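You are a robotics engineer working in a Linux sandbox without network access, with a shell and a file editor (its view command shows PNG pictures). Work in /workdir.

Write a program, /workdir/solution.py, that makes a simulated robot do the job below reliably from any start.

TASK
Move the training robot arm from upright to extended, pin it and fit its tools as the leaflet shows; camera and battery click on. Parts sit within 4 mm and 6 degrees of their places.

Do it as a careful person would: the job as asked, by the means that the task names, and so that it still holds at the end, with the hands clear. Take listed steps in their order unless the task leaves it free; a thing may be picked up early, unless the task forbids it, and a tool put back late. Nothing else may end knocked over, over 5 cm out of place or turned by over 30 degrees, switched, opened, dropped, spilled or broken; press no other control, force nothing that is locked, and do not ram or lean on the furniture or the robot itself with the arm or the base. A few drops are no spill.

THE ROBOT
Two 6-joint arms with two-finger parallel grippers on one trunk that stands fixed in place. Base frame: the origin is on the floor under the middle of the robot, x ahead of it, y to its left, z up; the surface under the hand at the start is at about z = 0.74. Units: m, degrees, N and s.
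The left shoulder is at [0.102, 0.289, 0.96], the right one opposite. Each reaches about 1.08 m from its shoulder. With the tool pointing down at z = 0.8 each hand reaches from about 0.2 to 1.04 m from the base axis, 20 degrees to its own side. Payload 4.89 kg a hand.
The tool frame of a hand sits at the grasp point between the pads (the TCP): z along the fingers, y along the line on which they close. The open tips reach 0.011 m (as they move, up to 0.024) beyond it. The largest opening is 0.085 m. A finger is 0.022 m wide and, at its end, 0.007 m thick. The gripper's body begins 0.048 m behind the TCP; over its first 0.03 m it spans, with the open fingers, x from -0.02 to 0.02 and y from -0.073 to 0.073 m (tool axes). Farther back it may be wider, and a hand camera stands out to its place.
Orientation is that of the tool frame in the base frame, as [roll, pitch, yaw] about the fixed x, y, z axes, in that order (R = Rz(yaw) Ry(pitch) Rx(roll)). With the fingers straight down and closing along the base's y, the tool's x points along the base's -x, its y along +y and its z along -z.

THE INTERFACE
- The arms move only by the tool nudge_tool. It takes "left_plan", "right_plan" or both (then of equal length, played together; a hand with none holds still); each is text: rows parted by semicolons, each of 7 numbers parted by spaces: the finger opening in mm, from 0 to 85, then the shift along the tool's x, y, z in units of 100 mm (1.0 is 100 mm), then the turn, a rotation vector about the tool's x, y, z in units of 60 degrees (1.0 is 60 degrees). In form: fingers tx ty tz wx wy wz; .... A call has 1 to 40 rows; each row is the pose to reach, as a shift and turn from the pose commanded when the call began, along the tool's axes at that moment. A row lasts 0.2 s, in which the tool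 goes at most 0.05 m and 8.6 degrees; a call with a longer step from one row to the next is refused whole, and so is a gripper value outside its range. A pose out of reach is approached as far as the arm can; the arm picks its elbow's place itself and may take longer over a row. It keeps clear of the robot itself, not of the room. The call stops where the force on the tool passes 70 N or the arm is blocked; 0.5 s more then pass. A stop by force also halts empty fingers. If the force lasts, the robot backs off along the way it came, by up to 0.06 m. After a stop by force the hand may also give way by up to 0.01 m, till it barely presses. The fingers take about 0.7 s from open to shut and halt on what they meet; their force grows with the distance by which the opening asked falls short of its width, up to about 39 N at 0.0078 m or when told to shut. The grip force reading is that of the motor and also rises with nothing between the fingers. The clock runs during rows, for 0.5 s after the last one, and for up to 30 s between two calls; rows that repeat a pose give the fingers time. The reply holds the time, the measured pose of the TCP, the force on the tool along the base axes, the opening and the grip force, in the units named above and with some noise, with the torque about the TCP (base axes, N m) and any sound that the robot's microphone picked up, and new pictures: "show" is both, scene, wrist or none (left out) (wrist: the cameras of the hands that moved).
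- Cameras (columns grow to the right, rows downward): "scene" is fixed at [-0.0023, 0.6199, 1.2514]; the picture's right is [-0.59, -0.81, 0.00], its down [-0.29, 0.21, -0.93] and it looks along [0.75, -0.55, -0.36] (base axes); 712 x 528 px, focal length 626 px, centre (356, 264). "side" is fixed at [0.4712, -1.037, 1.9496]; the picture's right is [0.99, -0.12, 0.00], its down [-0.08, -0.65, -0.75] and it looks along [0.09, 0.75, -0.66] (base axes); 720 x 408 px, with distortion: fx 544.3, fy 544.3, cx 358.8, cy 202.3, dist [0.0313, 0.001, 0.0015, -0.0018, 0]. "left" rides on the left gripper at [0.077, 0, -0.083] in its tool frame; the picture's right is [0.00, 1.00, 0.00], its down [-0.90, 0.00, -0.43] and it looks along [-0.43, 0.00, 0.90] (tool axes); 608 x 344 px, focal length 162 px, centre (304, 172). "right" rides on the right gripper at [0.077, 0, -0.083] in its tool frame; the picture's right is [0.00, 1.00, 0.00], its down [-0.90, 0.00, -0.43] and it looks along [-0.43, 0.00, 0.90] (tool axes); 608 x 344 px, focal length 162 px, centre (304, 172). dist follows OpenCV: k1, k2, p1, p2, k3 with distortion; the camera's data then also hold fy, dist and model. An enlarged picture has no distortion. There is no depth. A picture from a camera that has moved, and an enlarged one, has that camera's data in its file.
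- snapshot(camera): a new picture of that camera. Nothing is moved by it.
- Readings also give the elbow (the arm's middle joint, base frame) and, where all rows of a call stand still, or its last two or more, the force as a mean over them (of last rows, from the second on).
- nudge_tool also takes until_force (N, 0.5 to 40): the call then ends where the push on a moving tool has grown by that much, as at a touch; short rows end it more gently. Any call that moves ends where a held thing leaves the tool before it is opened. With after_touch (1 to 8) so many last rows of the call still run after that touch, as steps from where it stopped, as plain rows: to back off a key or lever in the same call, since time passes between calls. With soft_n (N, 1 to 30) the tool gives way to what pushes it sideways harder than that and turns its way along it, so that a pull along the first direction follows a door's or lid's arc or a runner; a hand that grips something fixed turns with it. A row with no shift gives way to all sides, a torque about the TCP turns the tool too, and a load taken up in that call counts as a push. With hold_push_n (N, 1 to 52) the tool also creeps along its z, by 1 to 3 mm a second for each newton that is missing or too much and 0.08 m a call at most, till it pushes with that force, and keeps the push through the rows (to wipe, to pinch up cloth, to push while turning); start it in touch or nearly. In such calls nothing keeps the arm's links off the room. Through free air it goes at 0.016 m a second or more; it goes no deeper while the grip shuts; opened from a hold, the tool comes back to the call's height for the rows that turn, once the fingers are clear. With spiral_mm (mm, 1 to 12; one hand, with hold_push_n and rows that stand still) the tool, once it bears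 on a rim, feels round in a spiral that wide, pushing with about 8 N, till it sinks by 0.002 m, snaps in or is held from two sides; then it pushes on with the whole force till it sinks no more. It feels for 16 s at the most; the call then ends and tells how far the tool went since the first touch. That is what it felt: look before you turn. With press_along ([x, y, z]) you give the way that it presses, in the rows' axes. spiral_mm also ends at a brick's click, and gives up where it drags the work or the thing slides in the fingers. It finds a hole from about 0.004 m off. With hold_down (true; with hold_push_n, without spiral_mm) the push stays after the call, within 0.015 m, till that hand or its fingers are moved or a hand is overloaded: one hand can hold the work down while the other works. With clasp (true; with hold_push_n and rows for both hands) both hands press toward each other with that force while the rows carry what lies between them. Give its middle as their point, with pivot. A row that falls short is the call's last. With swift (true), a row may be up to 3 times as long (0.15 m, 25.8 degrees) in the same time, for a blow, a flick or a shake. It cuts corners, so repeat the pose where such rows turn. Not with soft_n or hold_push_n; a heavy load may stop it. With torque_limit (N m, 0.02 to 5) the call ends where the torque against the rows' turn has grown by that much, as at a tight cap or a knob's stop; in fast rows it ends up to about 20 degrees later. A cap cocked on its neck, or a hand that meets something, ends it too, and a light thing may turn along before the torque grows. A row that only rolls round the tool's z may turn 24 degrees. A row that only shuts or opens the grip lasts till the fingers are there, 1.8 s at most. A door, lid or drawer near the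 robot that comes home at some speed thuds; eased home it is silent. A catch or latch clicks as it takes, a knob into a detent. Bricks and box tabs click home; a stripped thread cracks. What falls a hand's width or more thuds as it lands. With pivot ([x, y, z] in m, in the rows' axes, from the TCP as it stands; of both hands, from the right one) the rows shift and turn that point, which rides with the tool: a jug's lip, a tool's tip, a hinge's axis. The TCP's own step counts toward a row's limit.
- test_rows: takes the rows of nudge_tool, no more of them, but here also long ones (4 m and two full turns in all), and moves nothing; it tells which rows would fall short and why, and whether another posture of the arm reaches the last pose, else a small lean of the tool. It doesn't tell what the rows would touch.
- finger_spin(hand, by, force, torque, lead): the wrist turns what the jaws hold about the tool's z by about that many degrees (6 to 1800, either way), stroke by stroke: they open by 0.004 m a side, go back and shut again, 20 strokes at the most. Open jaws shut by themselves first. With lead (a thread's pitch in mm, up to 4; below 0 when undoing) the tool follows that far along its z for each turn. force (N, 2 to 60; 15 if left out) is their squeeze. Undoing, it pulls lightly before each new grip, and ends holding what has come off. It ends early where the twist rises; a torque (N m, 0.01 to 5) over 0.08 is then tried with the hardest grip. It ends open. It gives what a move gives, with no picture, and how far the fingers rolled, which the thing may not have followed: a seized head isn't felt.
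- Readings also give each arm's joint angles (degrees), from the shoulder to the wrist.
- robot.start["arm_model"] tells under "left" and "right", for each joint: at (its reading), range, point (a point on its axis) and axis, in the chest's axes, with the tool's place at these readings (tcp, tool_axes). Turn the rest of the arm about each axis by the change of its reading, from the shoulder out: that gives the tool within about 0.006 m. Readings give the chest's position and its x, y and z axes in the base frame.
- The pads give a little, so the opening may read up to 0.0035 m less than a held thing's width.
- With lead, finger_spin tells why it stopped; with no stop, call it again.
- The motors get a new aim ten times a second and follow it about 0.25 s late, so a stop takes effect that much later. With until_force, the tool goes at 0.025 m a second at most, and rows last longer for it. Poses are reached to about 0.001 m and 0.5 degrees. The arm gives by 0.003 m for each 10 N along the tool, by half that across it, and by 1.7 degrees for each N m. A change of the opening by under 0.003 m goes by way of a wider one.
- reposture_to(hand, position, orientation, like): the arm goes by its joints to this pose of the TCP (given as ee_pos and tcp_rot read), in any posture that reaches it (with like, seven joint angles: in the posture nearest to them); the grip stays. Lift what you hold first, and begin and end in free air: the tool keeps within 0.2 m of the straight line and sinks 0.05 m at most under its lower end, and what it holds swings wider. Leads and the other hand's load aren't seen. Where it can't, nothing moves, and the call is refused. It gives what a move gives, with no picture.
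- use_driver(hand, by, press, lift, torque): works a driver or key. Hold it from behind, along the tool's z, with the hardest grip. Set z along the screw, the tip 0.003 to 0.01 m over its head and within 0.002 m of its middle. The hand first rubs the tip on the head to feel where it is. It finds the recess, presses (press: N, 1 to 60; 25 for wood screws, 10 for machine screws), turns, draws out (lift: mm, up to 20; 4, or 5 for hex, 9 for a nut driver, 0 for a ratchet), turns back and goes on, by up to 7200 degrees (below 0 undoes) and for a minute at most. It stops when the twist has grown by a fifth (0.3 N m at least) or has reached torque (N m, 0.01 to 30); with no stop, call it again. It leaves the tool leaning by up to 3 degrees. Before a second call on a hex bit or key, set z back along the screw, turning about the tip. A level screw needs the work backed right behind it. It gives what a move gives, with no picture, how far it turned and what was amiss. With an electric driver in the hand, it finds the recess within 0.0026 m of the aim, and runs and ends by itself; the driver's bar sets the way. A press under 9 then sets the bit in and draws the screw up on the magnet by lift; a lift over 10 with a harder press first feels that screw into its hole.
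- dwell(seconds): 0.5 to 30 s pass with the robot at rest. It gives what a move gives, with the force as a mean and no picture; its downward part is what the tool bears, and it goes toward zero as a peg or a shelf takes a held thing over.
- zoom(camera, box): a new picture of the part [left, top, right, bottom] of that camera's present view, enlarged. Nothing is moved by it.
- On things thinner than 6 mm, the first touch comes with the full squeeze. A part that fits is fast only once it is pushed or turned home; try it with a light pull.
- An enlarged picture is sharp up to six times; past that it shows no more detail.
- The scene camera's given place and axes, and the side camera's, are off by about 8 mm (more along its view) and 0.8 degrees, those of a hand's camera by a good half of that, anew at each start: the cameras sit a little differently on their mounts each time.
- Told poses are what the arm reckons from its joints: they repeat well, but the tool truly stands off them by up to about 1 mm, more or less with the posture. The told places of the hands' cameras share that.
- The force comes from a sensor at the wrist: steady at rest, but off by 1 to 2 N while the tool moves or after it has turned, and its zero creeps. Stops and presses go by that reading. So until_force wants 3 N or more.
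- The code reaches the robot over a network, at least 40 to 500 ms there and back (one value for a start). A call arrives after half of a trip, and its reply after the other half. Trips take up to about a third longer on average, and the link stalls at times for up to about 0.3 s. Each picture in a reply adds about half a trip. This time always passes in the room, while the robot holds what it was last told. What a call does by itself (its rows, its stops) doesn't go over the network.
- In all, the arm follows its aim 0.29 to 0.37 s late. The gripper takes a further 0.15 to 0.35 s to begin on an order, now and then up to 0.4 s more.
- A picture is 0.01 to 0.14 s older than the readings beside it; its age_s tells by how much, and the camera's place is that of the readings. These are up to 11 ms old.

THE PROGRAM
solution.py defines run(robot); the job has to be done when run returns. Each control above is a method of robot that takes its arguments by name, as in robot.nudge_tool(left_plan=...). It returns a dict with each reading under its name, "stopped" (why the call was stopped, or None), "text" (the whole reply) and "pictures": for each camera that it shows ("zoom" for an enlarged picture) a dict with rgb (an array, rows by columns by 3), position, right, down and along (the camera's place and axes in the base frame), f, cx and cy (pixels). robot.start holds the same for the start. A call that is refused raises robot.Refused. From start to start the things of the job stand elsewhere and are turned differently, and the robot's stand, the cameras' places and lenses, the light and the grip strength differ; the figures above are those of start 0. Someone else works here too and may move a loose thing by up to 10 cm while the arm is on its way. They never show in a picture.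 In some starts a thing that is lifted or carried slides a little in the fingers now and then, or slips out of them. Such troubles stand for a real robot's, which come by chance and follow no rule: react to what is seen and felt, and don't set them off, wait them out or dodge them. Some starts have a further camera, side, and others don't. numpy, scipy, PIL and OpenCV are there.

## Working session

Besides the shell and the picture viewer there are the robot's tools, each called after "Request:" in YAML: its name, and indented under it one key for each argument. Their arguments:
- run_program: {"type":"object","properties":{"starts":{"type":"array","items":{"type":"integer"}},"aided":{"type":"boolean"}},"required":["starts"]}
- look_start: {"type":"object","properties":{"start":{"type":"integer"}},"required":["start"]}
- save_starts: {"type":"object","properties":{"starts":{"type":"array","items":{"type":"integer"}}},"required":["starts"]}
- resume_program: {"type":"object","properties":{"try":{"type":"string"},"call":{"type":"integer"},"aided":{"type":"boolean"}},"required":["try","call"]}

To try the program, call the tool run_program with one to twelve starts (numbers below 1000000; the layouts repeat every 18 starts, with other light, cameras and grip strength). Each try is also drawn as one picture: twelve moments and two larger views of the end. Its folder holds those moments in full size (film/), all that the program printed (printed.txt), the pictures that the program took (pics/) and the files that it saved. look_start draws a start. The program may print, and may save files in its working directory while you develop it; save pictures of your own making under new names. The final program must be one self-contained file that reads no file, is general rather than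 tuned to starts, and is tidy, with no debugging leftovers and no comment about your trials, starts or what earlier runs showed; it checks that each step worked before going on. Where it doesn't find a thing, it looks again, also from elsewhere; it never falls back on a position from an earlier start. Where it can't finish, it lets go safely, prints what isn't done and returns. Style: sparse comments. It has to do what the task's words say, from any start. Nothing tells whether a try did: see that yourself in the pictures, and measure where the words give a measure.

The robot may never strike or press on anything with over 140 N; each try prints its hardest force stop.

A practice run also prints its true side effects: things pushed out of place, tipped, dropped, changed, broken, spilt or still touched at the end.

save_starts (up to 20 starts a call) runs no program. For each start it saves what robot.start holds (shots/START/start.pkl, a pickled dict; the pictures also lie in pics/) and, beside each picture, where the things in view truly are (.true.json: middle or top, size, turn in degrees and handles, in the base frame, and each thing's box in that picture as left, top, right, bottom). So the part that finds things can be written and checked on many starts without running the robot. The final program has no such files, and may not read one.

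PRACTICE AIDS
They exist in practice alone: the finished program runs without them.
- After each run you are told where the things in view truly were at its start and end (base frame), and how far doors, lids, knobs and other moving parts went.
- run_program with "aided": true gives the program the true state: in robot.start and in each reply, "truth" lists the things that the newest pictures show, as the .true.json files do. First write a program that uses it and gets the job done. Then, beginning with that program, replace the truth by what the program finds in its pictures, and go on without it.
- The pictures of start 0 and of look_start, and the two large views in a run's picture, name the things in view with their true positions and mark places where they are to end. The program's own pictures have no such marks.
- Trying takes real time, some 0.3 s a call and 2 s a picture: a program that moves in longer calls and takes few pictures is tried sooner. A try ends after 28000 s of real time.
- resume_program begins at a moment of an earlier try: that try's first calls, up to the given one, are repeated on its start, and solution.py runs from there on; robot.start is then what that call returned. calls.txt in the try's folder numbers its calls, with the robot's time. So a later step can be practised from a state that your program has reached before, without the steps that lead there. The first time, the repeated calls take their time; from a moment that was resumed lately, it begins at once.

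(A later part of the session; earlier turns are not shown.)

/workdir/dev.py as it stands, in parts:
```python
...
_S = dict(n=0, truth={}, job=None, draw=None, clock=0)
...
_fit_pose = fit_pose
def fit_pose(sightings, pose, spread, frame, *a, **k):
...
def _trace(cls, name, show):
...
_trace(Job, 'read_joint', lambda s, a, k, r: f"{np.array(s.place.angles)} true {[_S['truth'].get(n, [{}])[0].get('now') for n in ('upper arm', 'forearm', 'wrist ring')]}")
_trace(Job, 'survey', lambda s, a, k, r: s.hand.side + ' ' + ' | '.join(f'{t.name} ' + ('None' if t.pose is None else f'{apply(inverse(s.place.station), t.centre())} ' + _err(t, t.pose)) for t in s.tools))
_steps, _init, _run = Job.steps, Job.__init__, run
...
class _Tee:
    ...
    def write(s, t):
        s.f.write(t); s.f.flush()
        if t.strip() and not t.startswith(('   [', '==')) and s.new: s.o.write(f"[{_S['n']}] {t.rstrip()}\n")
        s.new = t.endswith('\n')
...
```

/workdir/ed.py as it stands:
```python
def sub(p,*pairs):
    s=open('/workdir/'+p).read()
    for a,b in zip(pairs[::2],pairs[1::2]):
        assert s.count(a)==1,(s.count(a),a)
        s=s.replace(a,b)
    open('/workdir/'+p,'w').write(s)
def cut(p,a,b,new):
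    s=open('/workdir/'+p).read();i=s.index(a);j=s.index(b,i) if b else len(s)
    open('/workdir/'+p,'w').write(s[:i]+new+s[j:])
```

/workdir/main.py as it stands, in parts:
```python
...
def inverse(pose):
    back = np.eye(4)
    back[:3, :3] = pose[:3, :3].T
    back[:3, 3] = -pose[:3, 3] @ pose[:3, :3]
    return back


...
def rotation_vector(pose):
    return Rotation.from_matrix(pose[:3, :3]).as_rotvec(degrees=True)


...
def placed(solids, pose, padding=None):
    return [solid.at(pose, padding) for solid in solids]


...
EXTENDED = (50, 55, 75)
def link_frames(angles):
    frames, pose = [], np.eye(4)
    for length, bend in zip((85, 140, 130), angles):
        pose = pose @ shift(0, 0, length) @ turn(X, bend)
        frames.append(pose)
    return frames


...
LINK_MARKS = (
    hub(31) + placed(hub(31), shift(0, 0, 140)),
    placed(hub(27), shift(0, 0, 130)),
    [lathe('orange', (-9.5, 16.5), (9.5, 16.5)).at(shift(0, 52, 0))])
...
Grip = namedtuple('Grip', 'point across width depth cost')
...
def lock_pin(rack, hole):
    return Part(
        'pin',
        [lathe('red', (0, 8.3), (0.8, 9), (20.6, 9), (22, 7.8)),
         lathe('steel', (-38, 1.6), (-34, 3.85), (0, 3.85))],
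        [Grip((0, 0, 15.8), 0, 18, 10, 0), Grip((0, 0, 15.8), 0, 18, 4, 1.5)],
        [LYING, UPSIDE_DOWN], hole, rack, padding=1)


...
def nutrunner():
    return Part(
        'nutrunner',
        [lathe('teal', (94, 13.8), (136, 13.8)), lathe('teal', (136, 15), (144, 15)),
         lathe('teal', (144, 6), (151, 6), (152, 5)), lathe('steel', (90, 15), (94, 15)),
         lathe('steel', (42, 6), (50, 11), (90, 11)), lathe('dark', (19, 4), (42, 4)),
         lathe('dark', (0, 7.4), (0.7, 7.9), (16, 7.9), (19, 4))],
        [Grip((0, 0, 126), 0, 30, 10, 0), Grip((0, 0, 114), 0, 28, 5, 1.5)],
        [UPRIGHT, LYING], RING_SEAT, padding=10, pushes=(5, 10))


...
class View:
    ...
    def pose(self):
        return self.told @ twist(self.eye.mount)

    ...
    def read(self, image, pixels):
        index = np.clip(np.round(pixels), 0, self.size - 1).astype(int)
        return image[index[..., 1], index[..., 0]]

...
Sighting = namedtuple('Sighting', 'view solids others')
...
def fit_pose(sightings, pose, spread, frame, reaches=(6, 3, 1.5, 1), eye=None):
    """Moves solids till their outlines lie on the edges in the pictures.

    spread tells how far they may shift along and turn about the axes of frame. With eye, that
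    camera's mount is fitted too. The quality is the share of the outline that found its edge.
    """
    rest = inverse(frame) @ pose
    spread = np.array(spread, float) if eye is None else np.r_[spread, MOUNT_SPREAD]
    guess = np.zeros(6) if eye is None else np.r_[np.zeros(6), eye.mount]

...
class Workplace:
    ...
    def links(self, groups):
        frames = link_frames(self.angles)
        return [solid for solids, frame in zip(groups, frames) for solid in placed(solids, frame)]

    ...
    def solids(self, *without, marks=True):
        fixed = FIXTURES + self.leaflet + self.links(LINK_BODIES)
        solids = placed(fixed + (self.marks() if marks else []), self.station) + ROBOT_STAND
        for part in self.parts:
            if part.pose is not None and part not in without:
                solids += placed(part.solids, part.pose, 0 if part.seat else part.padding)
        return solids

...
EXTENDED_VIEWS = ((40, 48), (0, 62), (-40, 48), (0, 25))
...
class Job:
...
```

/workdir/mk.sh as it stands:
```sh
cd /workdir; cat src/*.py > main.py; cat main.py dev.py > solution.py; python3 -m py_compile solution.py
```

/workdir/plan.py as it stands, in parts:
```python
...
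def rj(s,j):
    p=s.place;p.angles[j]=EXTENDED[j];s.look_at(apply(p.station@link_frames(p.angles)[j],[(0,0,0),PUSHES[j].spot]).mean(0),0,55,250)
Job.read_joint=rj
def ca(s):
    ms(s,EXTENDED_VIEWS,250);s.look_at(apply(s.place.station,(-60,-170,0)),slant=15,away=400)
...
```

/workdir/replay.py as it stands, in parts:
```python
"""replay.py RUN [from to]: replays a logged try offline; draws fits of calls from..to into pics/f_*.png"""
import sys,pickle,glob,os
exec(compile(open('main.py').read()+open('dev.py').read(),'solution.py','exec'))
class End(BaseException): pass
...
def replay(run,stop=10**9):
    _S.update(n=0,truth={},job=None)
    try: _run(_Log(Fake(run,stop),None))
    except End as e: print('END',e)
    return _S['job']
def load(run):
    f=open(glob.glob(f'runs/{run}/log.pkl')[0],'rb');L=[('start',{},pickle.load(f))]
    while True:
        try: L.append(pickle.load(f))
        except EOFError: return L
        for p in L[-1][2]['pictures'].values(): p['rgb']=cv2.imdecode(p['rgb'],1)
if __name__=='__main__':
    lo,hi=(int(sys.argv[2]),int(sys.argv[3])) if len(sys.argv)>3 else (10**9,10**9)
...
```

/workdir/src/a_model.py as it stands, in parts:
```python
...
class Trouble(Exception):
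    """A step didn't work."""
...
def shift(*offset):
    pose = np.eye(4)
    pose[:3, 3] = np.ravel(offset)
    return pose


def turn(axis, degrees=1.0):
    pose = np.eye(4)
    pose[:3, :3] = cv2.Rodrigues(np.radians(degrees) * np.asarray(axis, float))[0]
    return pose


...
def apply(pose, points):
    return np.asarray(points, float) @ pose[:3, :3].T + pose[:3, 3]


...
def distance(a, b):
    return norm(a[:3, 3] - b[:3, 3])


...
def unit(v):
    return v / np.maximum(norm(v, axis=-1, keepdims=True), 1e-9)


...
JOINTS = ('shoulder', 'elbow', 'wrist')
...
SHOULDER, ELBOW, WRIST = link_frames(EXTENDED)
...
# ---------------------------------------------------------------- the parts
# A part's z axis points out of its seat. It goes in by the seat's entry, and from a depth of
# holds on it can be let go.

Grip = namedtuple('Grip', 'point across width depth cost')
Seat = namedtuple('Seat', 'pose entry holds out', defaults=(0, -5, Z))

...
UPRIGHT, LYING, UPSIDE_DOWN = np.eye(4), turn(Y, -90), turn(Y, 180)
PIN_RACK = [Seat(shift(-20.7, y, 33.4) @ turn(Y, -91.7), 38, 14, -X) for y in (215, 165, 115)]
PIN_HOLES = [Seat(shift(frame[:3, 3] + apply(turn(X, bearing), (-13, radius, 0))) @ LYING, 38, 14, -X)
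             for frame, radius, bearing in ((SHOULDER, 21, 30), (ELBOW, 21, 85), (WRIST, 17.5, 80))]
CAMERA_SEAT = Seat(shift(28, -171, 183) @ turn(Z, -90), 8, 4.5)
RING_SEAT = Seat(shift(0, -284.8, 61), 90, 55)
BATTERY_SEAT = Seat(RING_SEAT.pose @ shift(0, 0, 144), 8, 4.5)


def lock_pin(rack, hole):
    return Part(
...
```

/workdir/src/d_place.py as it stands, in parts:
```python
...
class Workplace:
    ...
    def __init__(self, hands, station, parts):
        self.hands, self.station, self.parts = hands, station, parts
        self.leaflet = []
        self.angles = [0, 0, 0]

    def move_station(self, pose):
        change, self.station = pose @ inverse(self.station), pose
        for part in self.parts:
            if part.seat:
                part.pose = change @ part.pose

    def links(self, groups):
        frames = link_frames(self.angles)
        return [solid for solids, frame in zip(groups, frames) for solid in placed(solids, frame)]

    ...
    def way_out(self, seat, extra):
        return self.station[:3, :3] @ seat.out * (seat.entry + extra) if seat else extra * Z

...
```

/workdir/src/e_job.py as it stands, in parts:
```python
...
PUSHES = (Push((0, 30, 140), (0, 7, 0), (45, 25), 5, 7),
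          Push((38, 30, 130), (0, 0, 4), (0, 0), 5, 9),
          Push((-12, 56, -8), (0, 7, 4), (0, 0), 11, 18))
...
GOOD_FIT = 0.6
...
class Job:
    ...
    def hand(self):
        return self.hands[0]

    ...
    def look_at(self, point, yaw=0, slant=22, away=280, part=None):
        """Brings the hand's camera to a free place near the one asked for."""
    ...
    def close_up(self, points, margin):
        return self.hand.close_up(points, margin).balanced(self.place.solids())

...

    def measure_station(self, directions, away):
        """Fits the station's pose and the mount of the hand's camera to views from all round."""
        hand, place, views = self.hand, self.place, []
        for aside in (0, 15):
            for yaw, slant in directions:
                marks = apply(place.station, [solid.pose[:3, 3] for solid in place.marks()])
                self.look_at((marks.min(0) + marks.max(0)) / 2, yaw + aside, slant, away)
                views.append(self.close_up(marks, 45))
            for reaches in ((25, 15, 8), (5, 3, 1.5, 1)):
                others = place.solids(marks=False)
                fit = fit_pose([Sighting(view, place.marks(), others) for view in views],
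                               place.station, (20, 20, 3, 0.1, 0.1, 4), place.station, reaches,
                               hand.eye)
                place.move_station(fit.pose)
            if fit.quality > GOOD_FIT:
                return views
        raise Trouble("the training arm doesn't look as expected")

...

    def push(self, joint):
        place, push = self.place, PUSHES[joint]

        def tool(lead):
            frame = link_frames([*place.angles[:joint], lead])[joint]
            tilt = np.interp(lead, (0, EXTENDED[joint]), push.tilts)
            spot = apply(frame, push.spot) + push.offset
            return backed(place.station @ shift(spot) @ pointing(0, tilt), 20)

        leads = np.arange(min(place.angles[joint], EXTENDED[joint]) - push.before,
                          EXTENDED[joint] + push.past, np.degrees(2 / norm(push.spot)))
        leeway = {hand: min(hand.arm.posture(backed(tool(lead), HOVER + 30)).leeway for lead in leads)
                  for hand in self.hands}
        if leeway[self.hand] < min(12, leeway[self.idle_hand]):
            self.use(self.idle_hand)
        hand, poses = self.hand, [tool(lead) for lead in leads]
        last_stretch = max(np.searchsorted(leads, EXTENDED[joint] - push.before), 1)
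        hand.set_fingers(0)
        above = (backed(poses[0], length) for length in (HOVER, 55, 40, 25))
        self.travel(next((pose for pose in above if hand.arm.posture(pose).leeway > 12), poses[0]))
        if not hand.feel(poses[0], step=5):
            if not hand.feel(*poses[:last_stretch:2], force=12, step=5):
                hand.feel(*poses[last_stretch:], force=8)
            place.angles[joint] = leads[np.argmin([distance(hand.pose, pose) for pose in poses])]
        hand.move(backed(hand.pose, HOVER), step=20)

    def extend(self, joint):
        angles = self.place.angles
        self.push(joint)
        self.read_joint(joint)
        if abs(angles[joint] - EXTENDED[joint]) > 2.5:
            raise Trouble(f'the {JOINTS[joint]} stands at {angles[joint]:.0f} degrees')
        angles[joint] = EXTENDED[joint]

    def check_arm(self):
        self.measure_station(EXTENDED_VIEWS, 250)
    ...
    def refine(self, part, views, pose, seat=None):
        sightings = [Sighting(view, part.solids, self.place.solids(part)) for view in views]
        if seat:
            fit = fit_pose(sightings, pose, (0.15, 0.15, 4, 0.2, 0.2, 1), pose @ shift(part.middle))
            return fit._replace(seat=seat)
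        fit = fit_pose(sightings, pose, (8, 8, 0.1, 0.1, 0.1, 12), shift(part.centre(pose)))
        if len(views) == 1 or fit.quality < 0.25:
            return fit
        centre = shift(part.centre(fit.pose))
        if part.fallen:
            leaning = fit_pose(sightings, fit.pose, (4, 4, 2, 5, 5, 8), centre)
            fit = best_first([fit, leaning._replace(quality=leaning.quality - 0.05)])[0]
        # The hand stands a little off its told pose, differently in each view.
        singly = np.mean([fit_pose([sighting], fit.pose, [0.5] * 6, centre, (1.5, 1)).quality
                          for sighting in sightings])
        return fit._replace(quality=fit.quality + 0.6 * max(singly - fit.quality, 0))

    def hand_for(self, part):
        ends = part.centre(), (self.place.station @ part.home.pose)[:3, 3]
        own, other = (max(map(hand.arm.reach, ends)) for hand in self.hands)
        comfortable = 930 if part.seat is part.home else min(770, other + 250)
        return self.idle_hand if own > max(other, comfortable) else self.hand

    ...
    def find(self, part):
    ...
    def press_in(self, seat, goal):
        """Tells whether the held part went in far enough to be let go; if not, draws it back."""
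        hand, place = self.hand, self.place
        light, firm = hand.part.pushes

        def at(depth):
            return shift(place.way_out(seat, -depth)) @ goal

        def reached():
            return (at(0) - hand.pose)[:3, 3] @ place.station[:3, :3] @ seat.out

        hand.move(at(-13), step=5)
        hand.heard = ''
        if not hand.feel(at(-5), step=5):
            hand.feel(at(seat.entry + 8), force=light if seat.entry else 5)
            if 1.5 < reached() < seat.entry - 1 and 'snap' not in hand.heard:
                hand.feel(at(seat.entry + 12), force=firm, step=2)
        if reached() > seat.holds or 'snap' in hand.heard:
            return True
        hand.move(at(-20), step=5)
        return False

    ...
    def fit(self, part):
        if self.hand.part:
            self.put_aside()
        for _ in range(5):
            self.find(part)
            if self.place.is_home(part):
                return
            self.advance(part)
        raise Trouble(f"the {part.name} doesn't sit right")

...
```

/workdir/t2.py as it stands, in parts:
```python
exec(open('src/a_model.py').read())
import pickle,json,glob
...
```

```bash
cd /workdir; grep -A42 "^== .*pin the elbow" runs/020_start32/log.txt | cut -c4-165 | tail -32; grep -E "read_joint |measure_station" runs/020_start32/log.txt | cut -c4-190 | head -12
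```

```text
[84] feel {'step': 5} hit=False short [ 0.8 -0.2 -0.1] F [ 0.9 -0.1  0.8] gap 40.0 (0.0s)
[85] fit aim q=0.76 d=[ 0.  -0.1  0.2][ 0.1 -0.  -0. ] pin at [-14.4 164.7  33.6] err [ 0.2 -0.6 -0.6] yaw -176.9/-90.0 tilt 91.6/92
[87] feel {'force': 15, 'step': 5} hit=False short [-0.   0.  -0.5] F [0.  0.5 0.1] gap 17.9 (0.0s)
[89] fit measure_grasp q=0.99 d=[0.6 0.  0.1][-0.   0.1  0.1] pin at [ -64.2 -105.   196.3] err [ 0.7 -0.5 -0.5] yaw -4.5/-90.0 tilt 89.9/90
[89] fit measure_grasp q=0.99 d=[ 0.7  0.  -0.2][-0.   0.2  0.1] pin at [ -64.4 -105.   196.5] err [ 0.5 -0.5 -0.3] yaw -2.9/-90.0 tilt 89.8/90
[89] fit measure_grasp q=0.99 d=[ 0.7  0.  -6.1][-0.   0.2  0.1] pin at [ -64.4 -105.   196.4] err [ 0.5 -0.5 -0.3] yaw -4.6/-90.0 tilt 89.8/90
[89] fit measure_grasp q=0.89 d=[ -0.8   0.  -14.6][-0.   7.9  0.1] pin at [ -66.2 -105.   196. ] err [-1.3 -0.4 -0.7] yaw -0.3/-90.0 tilt 82.1/90
[89] measure_grasp pin False err [ 0.7 -0.5 -0.5] yaw -4.5/-90.0 tilt 89.9/90 (0.2s)
[91] feel {'step': 5} hit=False short [-0.6 -0.3  0.1] F [-0.1  0.2 -0.3] gap 17.9 (0.0s)
[93] feel {'force': 12} hit=True short [-9.  -0.1  0.1] F [-0.6 -0.5 -0.2] gap 17.9 (0.0s)
[94] INHAND off [ 3.4 -0.  -1.9] tilt 0.7 gap 0.0179 21.7 tcp [686.1 294.1 955. ]
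[95] feel {'force': 20, 'step': 2} hit=True short [-9.6  0.2 -0.7] F [-2.9 -0.1 -2.1] gap 17.9 (0.0s)
[95] press_in pin True left [ 2.4  0.2 -0.8]  (0.0s)
[97] use left (0.0s)
[100] fit recognise q=0.28 d=[0.  0.6 0.3][-0.3  0.  -0.2] pin at [  -5.3 -104.8  195.9] err [ 0.6 -1.5 -1.9] yaw -73.1/-90.0 tilt 89.9/91
[100] recognise pin False views 1 seat True  (0.1s)
[105] use left (0.0s)
[107] fit recognise q=0.33 d=[0.  0.7 0. ][-0.4  0.  -0.2] pin at [  -5.  -104.7  195.9] err [ 0.9 -1.4 -1.9] yaw -73.5/-90.0 tilt 89.9/91
[107] recognise pin False views 1 seat True  (0.1s)
[107] use left (0.0s)
[109] fit recognise q=0.36 d=[0.  0.7 0. ][-0.4  0.  -0.2] pin at [  -5.  -104.7  195.9] err [ 0.9 -1.4 -1.9] yaw -73.3/-90.0 tilt 89.9/91
[109] recognise pin False views 1 seat True  (0.1s)
[155] use left (0.0s)
[165] recognise pin False views 3 seat False  (0.0s)
[175] use left (0.0s)
[185] recognise pin False views 3 seat False  (0.0s)
[205] use left (0.0s)
[215] recognise pin False views 3 seat False  (0.0s)
^^^^^^^^^^^
timeError: the pin wasn't found

[] calls 225 clock 395.7 cpu 24
[10] fit measure_station q=0.69 d=[-0.7  4.6  0. ][ 0.  -0.   0.3] station [711.3 400.6 740. ] [0.02, -0.05, 0.28] mount [2.45, 1.74, 6.42, -0.09, 0.02, -0.18]
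[10] fit measure_station q=0.73 d=[ 0.1 -1.  -0.2][ 0.   0.  -0.5] station [711.4 399.6 739.8] [0.03, -0.04, -0.21] mount [1.61, 2.42, 6.77, 0.03, 0.0, -0.17]
[20] fit read_joint q=0.98 d=[ 0.2 -0.1 -0.2][1.4 0.  0. ] 
[20] read_joint [50.  0.  0.] true [50.0, 0.2, -0.0] (0.2s)
[29] fit read_joint q=0.99 d=[ 0.1 -0.  -0.2][-0.8  0.   0. ] 
[29] read_joint [50.  55.4  0. ] true [50.0, 55.0, 0.0] (0.2s)
[38] fit read_joint q=1.00 d=[-0.  -0.3 -0.1][ 0.5  0.  -0. ] 
[38] read_joint [50.  55.  74.7] true [50.0, 55.0, 75.0] (0.1s)
[46] fit measure_station q=0.88 d=[ 0.5  0.3 -0.3][ 0.1  0.1 -0.3] station [711.8 399.8 739.5] [0.15, 0.02, -0.47] mount [1.99, 2.27, 6.48, 0.09, -0.16, 0.01]
[46] fit measure_station q=0.97 d=[-0.8 -0.1 -0.1][-0.   0.   0.3] station [711.  399.8 739.4] [0.12, 0.07, -0.2] mount [0.61, 2.42, 6.84, 0.15, 0.18, -0.13]
```

```bash
cd /workdir && export OMP_NUM_THREADS=1 && cat > t12.py <<'EOF'
import sys,io,contextlib
exec(open('replay.py').read().split("if __name__")[0].replace("'main.py'",repr(sys.argv[1])))
old=Job.measure_station
R=[]
def ms(s,d,a):
    views=old(s,d,a)
    if d is EXTENDED_VIEWS:
        p=s.place;o=[]
        for view in views[:4]:
            st=p.station;ang=list(EXTENDED);q=[]
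            for j in range(3):
                rest=[[] if l==j else x for l,x in enumerate(LINK_MARKS)]
                g=st@link_frames(ang)[j]
                f=_fit_pose([Sighting(view,LINK_MARKS[j],p.solids(marks=False)+placed(p.links(rest),p.station))],g,(1,.5,.5,15,.1,.1) if j==0 else (.2,.2,.2,15,.1,.1),g,(12,6,3,1.5))
                ang[j]+=rotation_vector(inverse(g)@f.pose)[0];st=f.pose@inverse(link_frames(ang)[j]);q.append(f.quality)
            o.append([*np.cumsum(np.subtract(ang,EXTENDED)),min(q)])
        R.append(o)
    return views
Job.measure_station=ms
for r in sys.argv[2:]:
    with contextlib.redirect_stdout(io.StringIO()): replay(r,60)
np.set_printoptions(precision=2)
R=np.array(R);print(len(R));print('mean',R.mean(0).tolist().__repr__()[:0],*R.mean(0));print('sd',*R.std(0));print('min',*R.min(0));print('max',*R.max(0))
EOF
(python3 t12.py main_018.py $(cd runs; ls -d 019*) > o1.txt 2>&1 & python3 t12.py main_020.py $(cd runs; ls -d 020*) > o2.txt 2>&1; wait); cat o1.txt o2.txt
```

```text
17
mean  [-0.    0.02 -0.07  0.9 ] [-0.04 -0.02 -0.18  0.85] [-0.03 -0.03  1.3   0.23] [-0.04  0.08  1.17  0.73]
sd [0.06 0.06 0.07 0.23] [0.06 0.05 0.29 0.22] [0.06 0.06 1.17 0.23] [0.03 0.23 1.49 0.3 ]
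min [-0.19 -0.19 -0.19  0.  ] [-0.21 -0.21 -0.4   0.  ] [-0.25 -0.25 -0.25  0.  ] [-0.1  -0.03 -0.12  0.  ]
max [0.07 0.08 0.11 0.98] [0.02 0.03 0.95 0.97] [0.02 0.02 2.57 0.57] [-0.    0.98  3.36  0.99]
9
mean  [-0.01  0.03 -0.09  0.95] [-0.03  0.01 -0.28  0.87] [-0.01 -0.02  1.03  0.42] [-0.04  0.02  1.75  0.7 ]
sd [0.04 0.04 0.09 0.04] [0.04 0.04 0.03 0.07] [0.03 0.03 0.88 0.32] [0.03 0.05 1.59 0.25]
min [-0.11 -0.03 -0.18  0.86] [-0.11 -0.08 -0.32  0.71] [-0.05 -0.05 -0.05  0.  ] [-0.1  -0.08 -0.08  0.46]
max [0.04 0.1  0.13 0.98] [ 0.03  0.06 -0.22  0.96] [0.04 0.06 2.46 0.82] [0.   0.09 3.56 0.99]
```

```bash
cd /workdir && export OMP_NUM_THREADS=1 && grep -n "station @ seat\|station @ part.home\|station @ pin\|seat.out\|move_station\|\.angles" src/*.py dev.py plan.py | cut -c1-150 | wc -l && python3 - <<'EOF'
from ed import *
import re
sub('src/a_model.py',
"""# A part's z axis points out of its seat. It goes in by the seat's entry, and from a depth of
# holds on it can be let go.
""","""# A part's z axis points out of its seat. It goes in by the seat's entry, and from a depth of
# holds on it can be let go. A seat on a link is given for the extended arm.
""",
"Seat = namedtuple('Seat', 'pose entry holds out', defaults=(0, -5, Z))","Seat = namedtuple('Seat', 'pose entry holds out link clicks', defaults=(0, -5, Z, None, False))",
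"""PIN_HOLES = [Seat(shift(frame[:3, 3] + apply(turn(X, bearing), (-13, radius, 0))) @ LYING, 38, 14, -X)
             for frame, radius, bearing in ((SHOULDER, 21, 30), (ELBOW, 21, 85), (WRIST, 17.5, 80))]
CAMERA_SEAT = Seat(shift(28, -171, 183) @ turn(Z, -90), 8, 4.5)
RING_SEAT = Seat(shift(0, -284.8, 61), 90, 55)
BATTERY_SEAT = Seat(RING_SEAT.pose @ shift(0, 0, 144), 8, 4.5)
""","""PIN_HOLES = [
    Seat(shift(frame[:3, 3] + apply(turn(X, bearing), (-13, radius, 0))) @ LYING, 38, 14, -X, link)
    for frame, radius, bearing, link in
    ((SHOULDER, 21, 30, 0), (ELBOW, 21, 85, 0), (WRIST, 17.5, 80, 1))]
CAMERA_SEAT = Seat(shift(28, -171, 183) @ turn(Z, -90), 8, 4.5, link=1, clicks=True)
RING_SEAT = Seat(shift(0, -284.8, 61), 90, 55, link=2)
BATTERY_SEAT = Seat(RING_SEAT.pose @ shift(0, 0, 144), 8, 4.5, link=2, clicks=True)
""")
cut('src/d_place.py',"    def move_station(self, pose):","    def links(self",
'''    def carrier(self, seat):
        """The station frame, moved along with the link that bears the seat."""
        if seat.link is None:
            return self.station
        now, extended = (link_frames(angles)[seat.link] for angles in (self.angles, EXTENDED))
        return self.station @ now @ inverse(extended)

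    def pose_in(self, seat):
        return self.carrier(seat) @ seat.pose

    def correct(self, station, angles):
        """Sets the station's pose and the joints' angles; the seated parts go along."""
        seated = {part: inverse(self.pose_in(part.seat)) @ part.pose
                  for part in self.parts if part.seat}
        self.station, self.angles = station, angles
        for part, pose in seated.items():
            part.pose = self.pose_in(part.seat) @ pose

    def set_angle(self, joint, degrees):
        self.correct(self.station, (*self.angles[:joint], degrees, *self.angles[joint + 1:]))

''')
sub('src/d_place.py',"self.angles = [0, 0, 0]","self.angles = (0, 0, 0)",
"return self.station[:3, :3] @ seat.out * (seat.entry + extra) if seat else extra * Z","return self.carrier(seat)[:3, :3] @ seat.out * (seat.entry + extra) if seat else extra * Z")
for f in ('src/d_place.py','src/e_job.py','dev.py'):
    s=open(f).read()
    s=s.replace("(self.place.station @ part.home.pose)[:3, 3]","self.place.pose_in(part.home)[:3, 3]")
    s=re.sub(r"station @ (seat|part\.home|a\[0\]\.home)\.pose",r"pose_in(\1)",s)
    open(f,'w').write(s)
cut('src/e_job.py',"    def measure_station(self","    def push(self",
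'''    def view_of_arm(self, yaw, slant, away):
        marks = apply(self.place.station, [solid.pose[:3, 3] for solid in self.place.marks()])
        self.look_at((marks.min(0) + marks.max(0)) / 2, yaw, slant, away)
        return self.close_up(marks, 45)

    def measure_station(self, directions, away):
        """Fits the station's pose and the mount of the hand's camera to views from all round."""
        place, views = self.place, []
        for aside in (0, 15):
            views += [self.view_of_arm(yaw + aside, slant, away) for yaw, slant in directions]
            for reaches in ((25, 15, 8), (5, 3, 1.5, 1)):
                others = place.solids(marks=False)
                fit = fit_pose([Sighting(view, place.marks(), others) for view in views],
                               place.station, (20, 20, 3, 0.1, 0.1, 4), place.station, reaches,
                               self.hand.eye)
                place.correct(fit.pose, place.angles)
            if fit.quality > GOOD_FIT:
                return views
        raise Trouble("the training arm doesn't look as expected")

    def match_link(self, joint, view, station, changes=(0,)):
        """Fits a joint's angle to a view. Gives the station's pose as that link shows it."""
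        place, expected = self.place, self.place.angles[joint]
        rest = [[] if link == joint else solids for link, solids in enumerate(LINK_MARKS)]
        for change in changes:
            place.set_angle(joint, expected + change)
            others = place.solids(marks=False) + placed(place.links(rest), place.station)
            guess = station @ link_frames(place.angles)[joint]
            fit = fit_pose([Sighting(view, LINK_MARKS[joint], others)], guess,
                           (0.7, 0.5, 0.5, 15, 0.1, 0.1), guess, (12, 6, 3, 1.5))
            if fit.quality > 0.7:
                change += rotation_vector(inverse(guess) @ fit.pose)[0]
                place.set_angle(joint, expected + change)
                return fit.pose @ inverse(link_frames(place.angles)[joint])
        place.set_angle(joint, expected)
        raise Trouble(f"the {JOINTS[joint]} can't be made out")

    def read_joint(self, joint):
        """Measures a joint's angle, trying the angles nearest to the expected one first."""
        station = self.place.station
        ends = apply(station @ link_frames(self.place.angles)[joint], [(0, 0, 0), PUSHES[joint].spot])
        for yaw, margin in ((0, 45), (25, 120), (-25, 120)):
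            self.look_at(ends.mean(0), yaw, 55, 250)
            view = self.close_up(ends, margin)
            with contextlib.suppress(Trouble):
                return self.match_link(joint, view, station, sorted(range(-80, 81, 8), key=abs))
        raise Trouble(f"the {JOINTS[joint]} isn't in sight")

    def read_joints(self):
        """Even pinned joints have some play, so they are measured after each touch."""
        view, station = self.view_of_arm(*EXTENDED_VIEWS[0], 250), self.place.station
        for joint in range(len(JOINTS)):
            try:
                station = self.match_link(joint, view, station)
            except Trouble:
                with contextlib.suppress(Trouble):
                    self.read_joint(joint)
        for joint, pin in enumerate(self.pins):
            if pin.seat is not pin.home and self.place.angles[joint] < EXTENDED[joint] - 1.5:
                self.extend(joint)

''')
sub('src/e_job.py',"            place.angles[joint] = leads[np.argmin([distance(hand.pose, pose) for pose in poses])]",
"            place.set_angle(joint, leads[np.argmin([distance(hand.pose, pose) for pose in poses])])",
"""        angles = self.place.angles
        self.push(joint)
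        self.read_joint(joint)
        if abs(angles[joint] - EXTENDED[joint]) > 2.5:
            raise Trouble(f'the {JOINTS[joint]} stands at {angles[joint]:.0f} degrees')
        angles[joint] = EXTENDED[joint]
""","""        self.push(joint)
        self.read_joint(joint)
        reached = self.place.angles[joint]
        if abs(reached - EXTENDED[joint]) > 2.5:
            raise Trouble(f'the {JOINTS[joint]} stands at {reached:.0f} degrees')
        self.place.set_angle(joint, EXTENDED[joint])
""","@ place.station[:3, :3] @ seat.out","@ unit(place.way_out(seat, 1))",
"""            if 1.5 < reached() < seat.entry - 1 and 'snap' not in hand.heard:
""","""            is_in = 'snap' in hand.heard if seat.clicks else reached() > seat.entry - 1
            if reached() > 1.5 and not is_in:
""","""        for _ in range(5):
            self.find(part)
""","""        for _ in range(5):
            if part.tried:
                self.read_joints()
            self.find(part)
""","""            fit = fit_pose(sightings, pose, (0.15, 0.15, 4, 0.2, 0.2, 1), pose @ shift(part.middle))
""","""            play = 0.6 if seat is part.home else 0.15
            fit = fit_pose(sightings, pose, (play, play, 4, 0.2, 0.2, 1), pose @ shift(part.middle))
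""")
sub('plan.py',"p.angles[j]=EXTENDED[j];","p.set_angle(j,EXTENDED[j]);","Job.read_joint=rj","Job.read_joint=rj\nJob.read_joints=lambda s:s.view_of_arm(40,48,250)")
sub('dev.py',"_trace(Job, 'survey'","""_trace(Job, 'read_joints', lambda s, a, k, r: f"{np.round(s.place.angles, 2).tolist()} true {[_S['truth'].get(n, [{}])[0].get('now') for n in ('upper arm', 'forearm', 'wrist ring')]}")
_trace(Job, 'survey'""")
EOF
sh mk.sh; grep -n "station @" src/d_place.py src/e_job.py | cut -c1-140; python3 plan.py same 12 16 -v; python3 sm.py 020_start31 24;  python3 sm.py 020_start34 24 | grep -v INHAND
```

```text
26
src/d_place.py:24:        return self.station @ now @ inverse(extended)
src/e_job.py:123:            pin.seat, pin.pose = pin.rack, station @ pin.rack.pose
src/e_job.py:164:            guess = station @ link_frames(place.angles)[joint]
src/e_job.py:177:        ends = apply(station @ link_frames(self.place.angles)[joint], [(0, 0, 0), PUSHES[joint].spot])
src/e_job.py:205:            return backed(place.station @ shift(spot) @ pointing(0, tilt), 20)
12 [660.  50.] ok  {'ms': 'rrlrlr', 'cost': 8, 'puts': 6}  7s
13 [760. -50.] ok  {'ms': 'rrlr', 'cost': 7, 'puts': 6}  6s
14 [710. 400.] ok  {'ms': 'll', 'cost': 7, 'puts': 6}  5s
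15 [460.  50.] ok  {'ms': 'rrlr', 'cost': 8, 'puts': 6}  10s
## 020_start31 calls 257 clock 566.2 cpu 67 home 304.2 0.2 197.8 361.5 361.7 361.8
   >> DROP pin at [0.6852, 0.0424, 0.9576]
   [110] INHAND off [-43.7 -74.1 103.1] tilt -0.0 gap 0.0 27.8 tcp [685.2 42.4 957.6]
   >> Trying again: the pin slipped out of the fingers.
   [126] recognise pin True views 3 seat False err [-0.8 -1. 0.8] yaw 1.8/-88.0 tilt 89.9/90 from home [307.9 2.1] (0
   [182] recognise camera True views 3 seat False err [-0.6 -1.5 0.8] yaw 7.8/8.0 tilt 0.0/0 from home [304.2 97.9] (0.
   [193] INHAND off [0.3 1. 5.4] tilt 3.8 gap 0.026 34.9 tcp [ 759.1 -230.2 989.1]
   [195] measure_grasp camera True err [-1.3 -1.1 1.6] yaw -90.2/-90.0 tilt 4.6/4 (0.2s)
   [197] measure_grasp camera False err [-0.9 -1. 1.3] yaw -90.2/-90.0 tilt 0.3/0 (0.2s)
   >> DROP nutrunner at [0.7522, -0.338, 1.0526]
   [217] INHAND off [-226.1 -246.1 230.8] tilt 89.6 gap 0.0 28.0 tcp [ 752.2 -338. 1052.6]
   >> Trying again: the nutrunner slipped out of the fingers.
   [218] TRUTH nutrunner moved by [ 6. -10. 0.] to [0.983, -0.592, 0.755] y tilt 90 tc
   [243] recognise nutrunner False views 1 seat False (0.6s)
   [245] recognise nutrunner True views 3 seat False err [-0.5 -1. 0.8] yaw 32.7/123.0 tilt 90.0/90 from home [361.7 8
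   >> Trying again: there is no way to grip the nutrunner.
   [248] recognise nutrunner False views 1 seat False (0.2s)
   [255] recognise nutrunner False views 1 seat False (0.6s)
   [257] recognise nutrunner True views 3 seat False err [-0.3 -1. 0.8] yaw 32.4/123.0 tilt 90.0/90 from home [361.8 8
   >> ntimeError: there is no way to grip the nutrunner
## 020_start34 calls 349 clock 752.4 cpu 114 home 1.2 315.5 0.2 366.8 0.4 245.1
   >> DROP pin at [0.5756, 0.2647, 0.9277]
   >> Trying again: the pin slipped out of the fingers.
   [89] recognise pin True views 3 seat False err [-0.2 -0.1 0.4] yaw 108.7/-99.0 tilt 90.5/90 from home [225.6 9.2] (
   [103] measure_grasp pin True err [-1. 0.1 2.3] yaw -0.3/-89.0 tilt 86.6/87 (0.3s)
   [107] measure_grasp pin False err [-2. 0.4 1.7] yaw -149.6/-90.0 tilt 90.1/90 (0.2s)
   [166] measure_grasp pin True err [-1.9 -0.4 2. ] yaw 0.7/-88.0 tilt 80.5/80 (0.2s)
   [170] measure_grasp pin False err [-2.1 -0.4 1.8] yaw -98.9/-90.0 tilt 90.0/90 (0.3s)
   [191] recognise camera True views 3 seat False err [-0.5 -0. 0.2] yaw -141.6/-142.0 tilt 0.0/0 from home [245.1 51.
   >> DROP camera at [0.6626, -0.117, 0.9898]
   [202] NOTE ['heard: thud']
   >> Trying again: the camera slipped out of the fingers.
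   [216] recognise camera False views 3 seat False (0.3s)
   [242] recognise camera False views 3 seat False (0.0s)
   [290] recognise camera False views 3 seat False (0.3s)
   [298] recognise camera False views 3 seat False (0.3s)
   [328] recognise camera False views 3 seat False (0.3s)
   >> ^^^^^^^^^^^
   >> RuntimeError: the camera wasn't found
```

```bash
cd /workdir && export OMP_NUM_THREADS=1 && python3 - <<'EOF'
from ed import *
sub('src/a_model.py',"[Grip((0, 0, 126), 0, 30, 10, 0), Grip((0, 0, 114), 0, 28, 5, 1.5)],","[Grip((0, 0, 126), 0, 30, 10, 0), Grip((0, 0, 114), 0, 28, 5, 1.5),\n         Grip((0, 0, 72), 0, 22, 5, 6)],",
"[Grip((0, 0, 15.8), 0, 18, 10, 0), Grip((0, 0, 15.8), 0, 18, 4, 1.5)],","[Grip((0, 0, 15.8), 0, 18, 10, 0), Grip((0, 0, 15.8), 0, 18, 4, 1.5),\n         Grip((0, 0, -17), 0, 8, 4, 6)],")
EOF
sh mk.sh; python3 - <<'EOF'
import sys,io,contextlib
exec(open('replay.py').read().split("if __name")[0].replace("'main.py'","'main_020.py'").replace("open('dev.py').read()","open('dev.py').read().replace(\"_trace(Job, 'read_joints'\",'(0').replace('pose_in(a[0].home)','station')"))
lo=hi=245;_S['draw']=draw
with contextlib.redirect_stdout(io.StringIO()): job=replay('020_start31',245)
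import pickle
pickle.dump(([p.pose for p in job.place.parts],job.place.station,[h.pose for h in job.hands],[h.side for h in job.hands]),open('st31.pkl','wb'))
print(apply(inverse(job.place.station)@job.tools[1].pose,[(0,0,0),(0,0,152)]))
L=load('020_start31')
for i in (241,243,245): cv2.imwrite(f'pics/a{i}.png',list(L[i][2]['pictures'].values())[0]['rgb'][...,::-1]) if L[i][2]['pictures'] else print(i)
EOF
python3 mont.py pics/m.png 3 0.7 pics/a243.png pics/a245.png
```

```text
[[ 160.7 -582.7   16.1]
 [ 288.2 -499.9   16.2]]
241
```

View /workdir/pics/m.png

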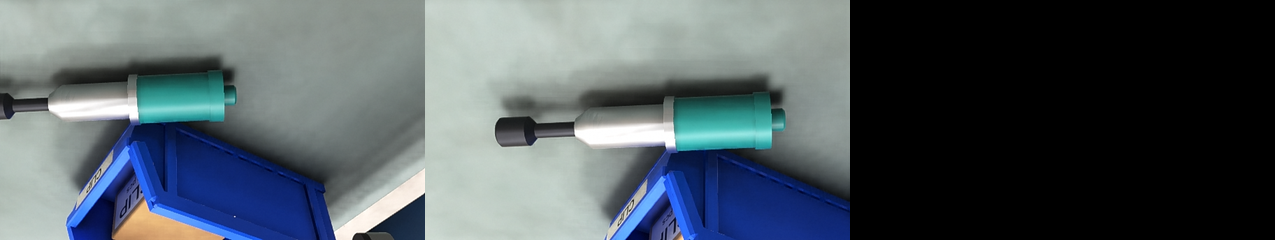

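```bash
cd /workdir && sh mk.sh && cp main.py main_021.py && rm -rf runs/01[1-6]_*/pics runs/01[1-6]_*/film
```

```text
(no output)
```

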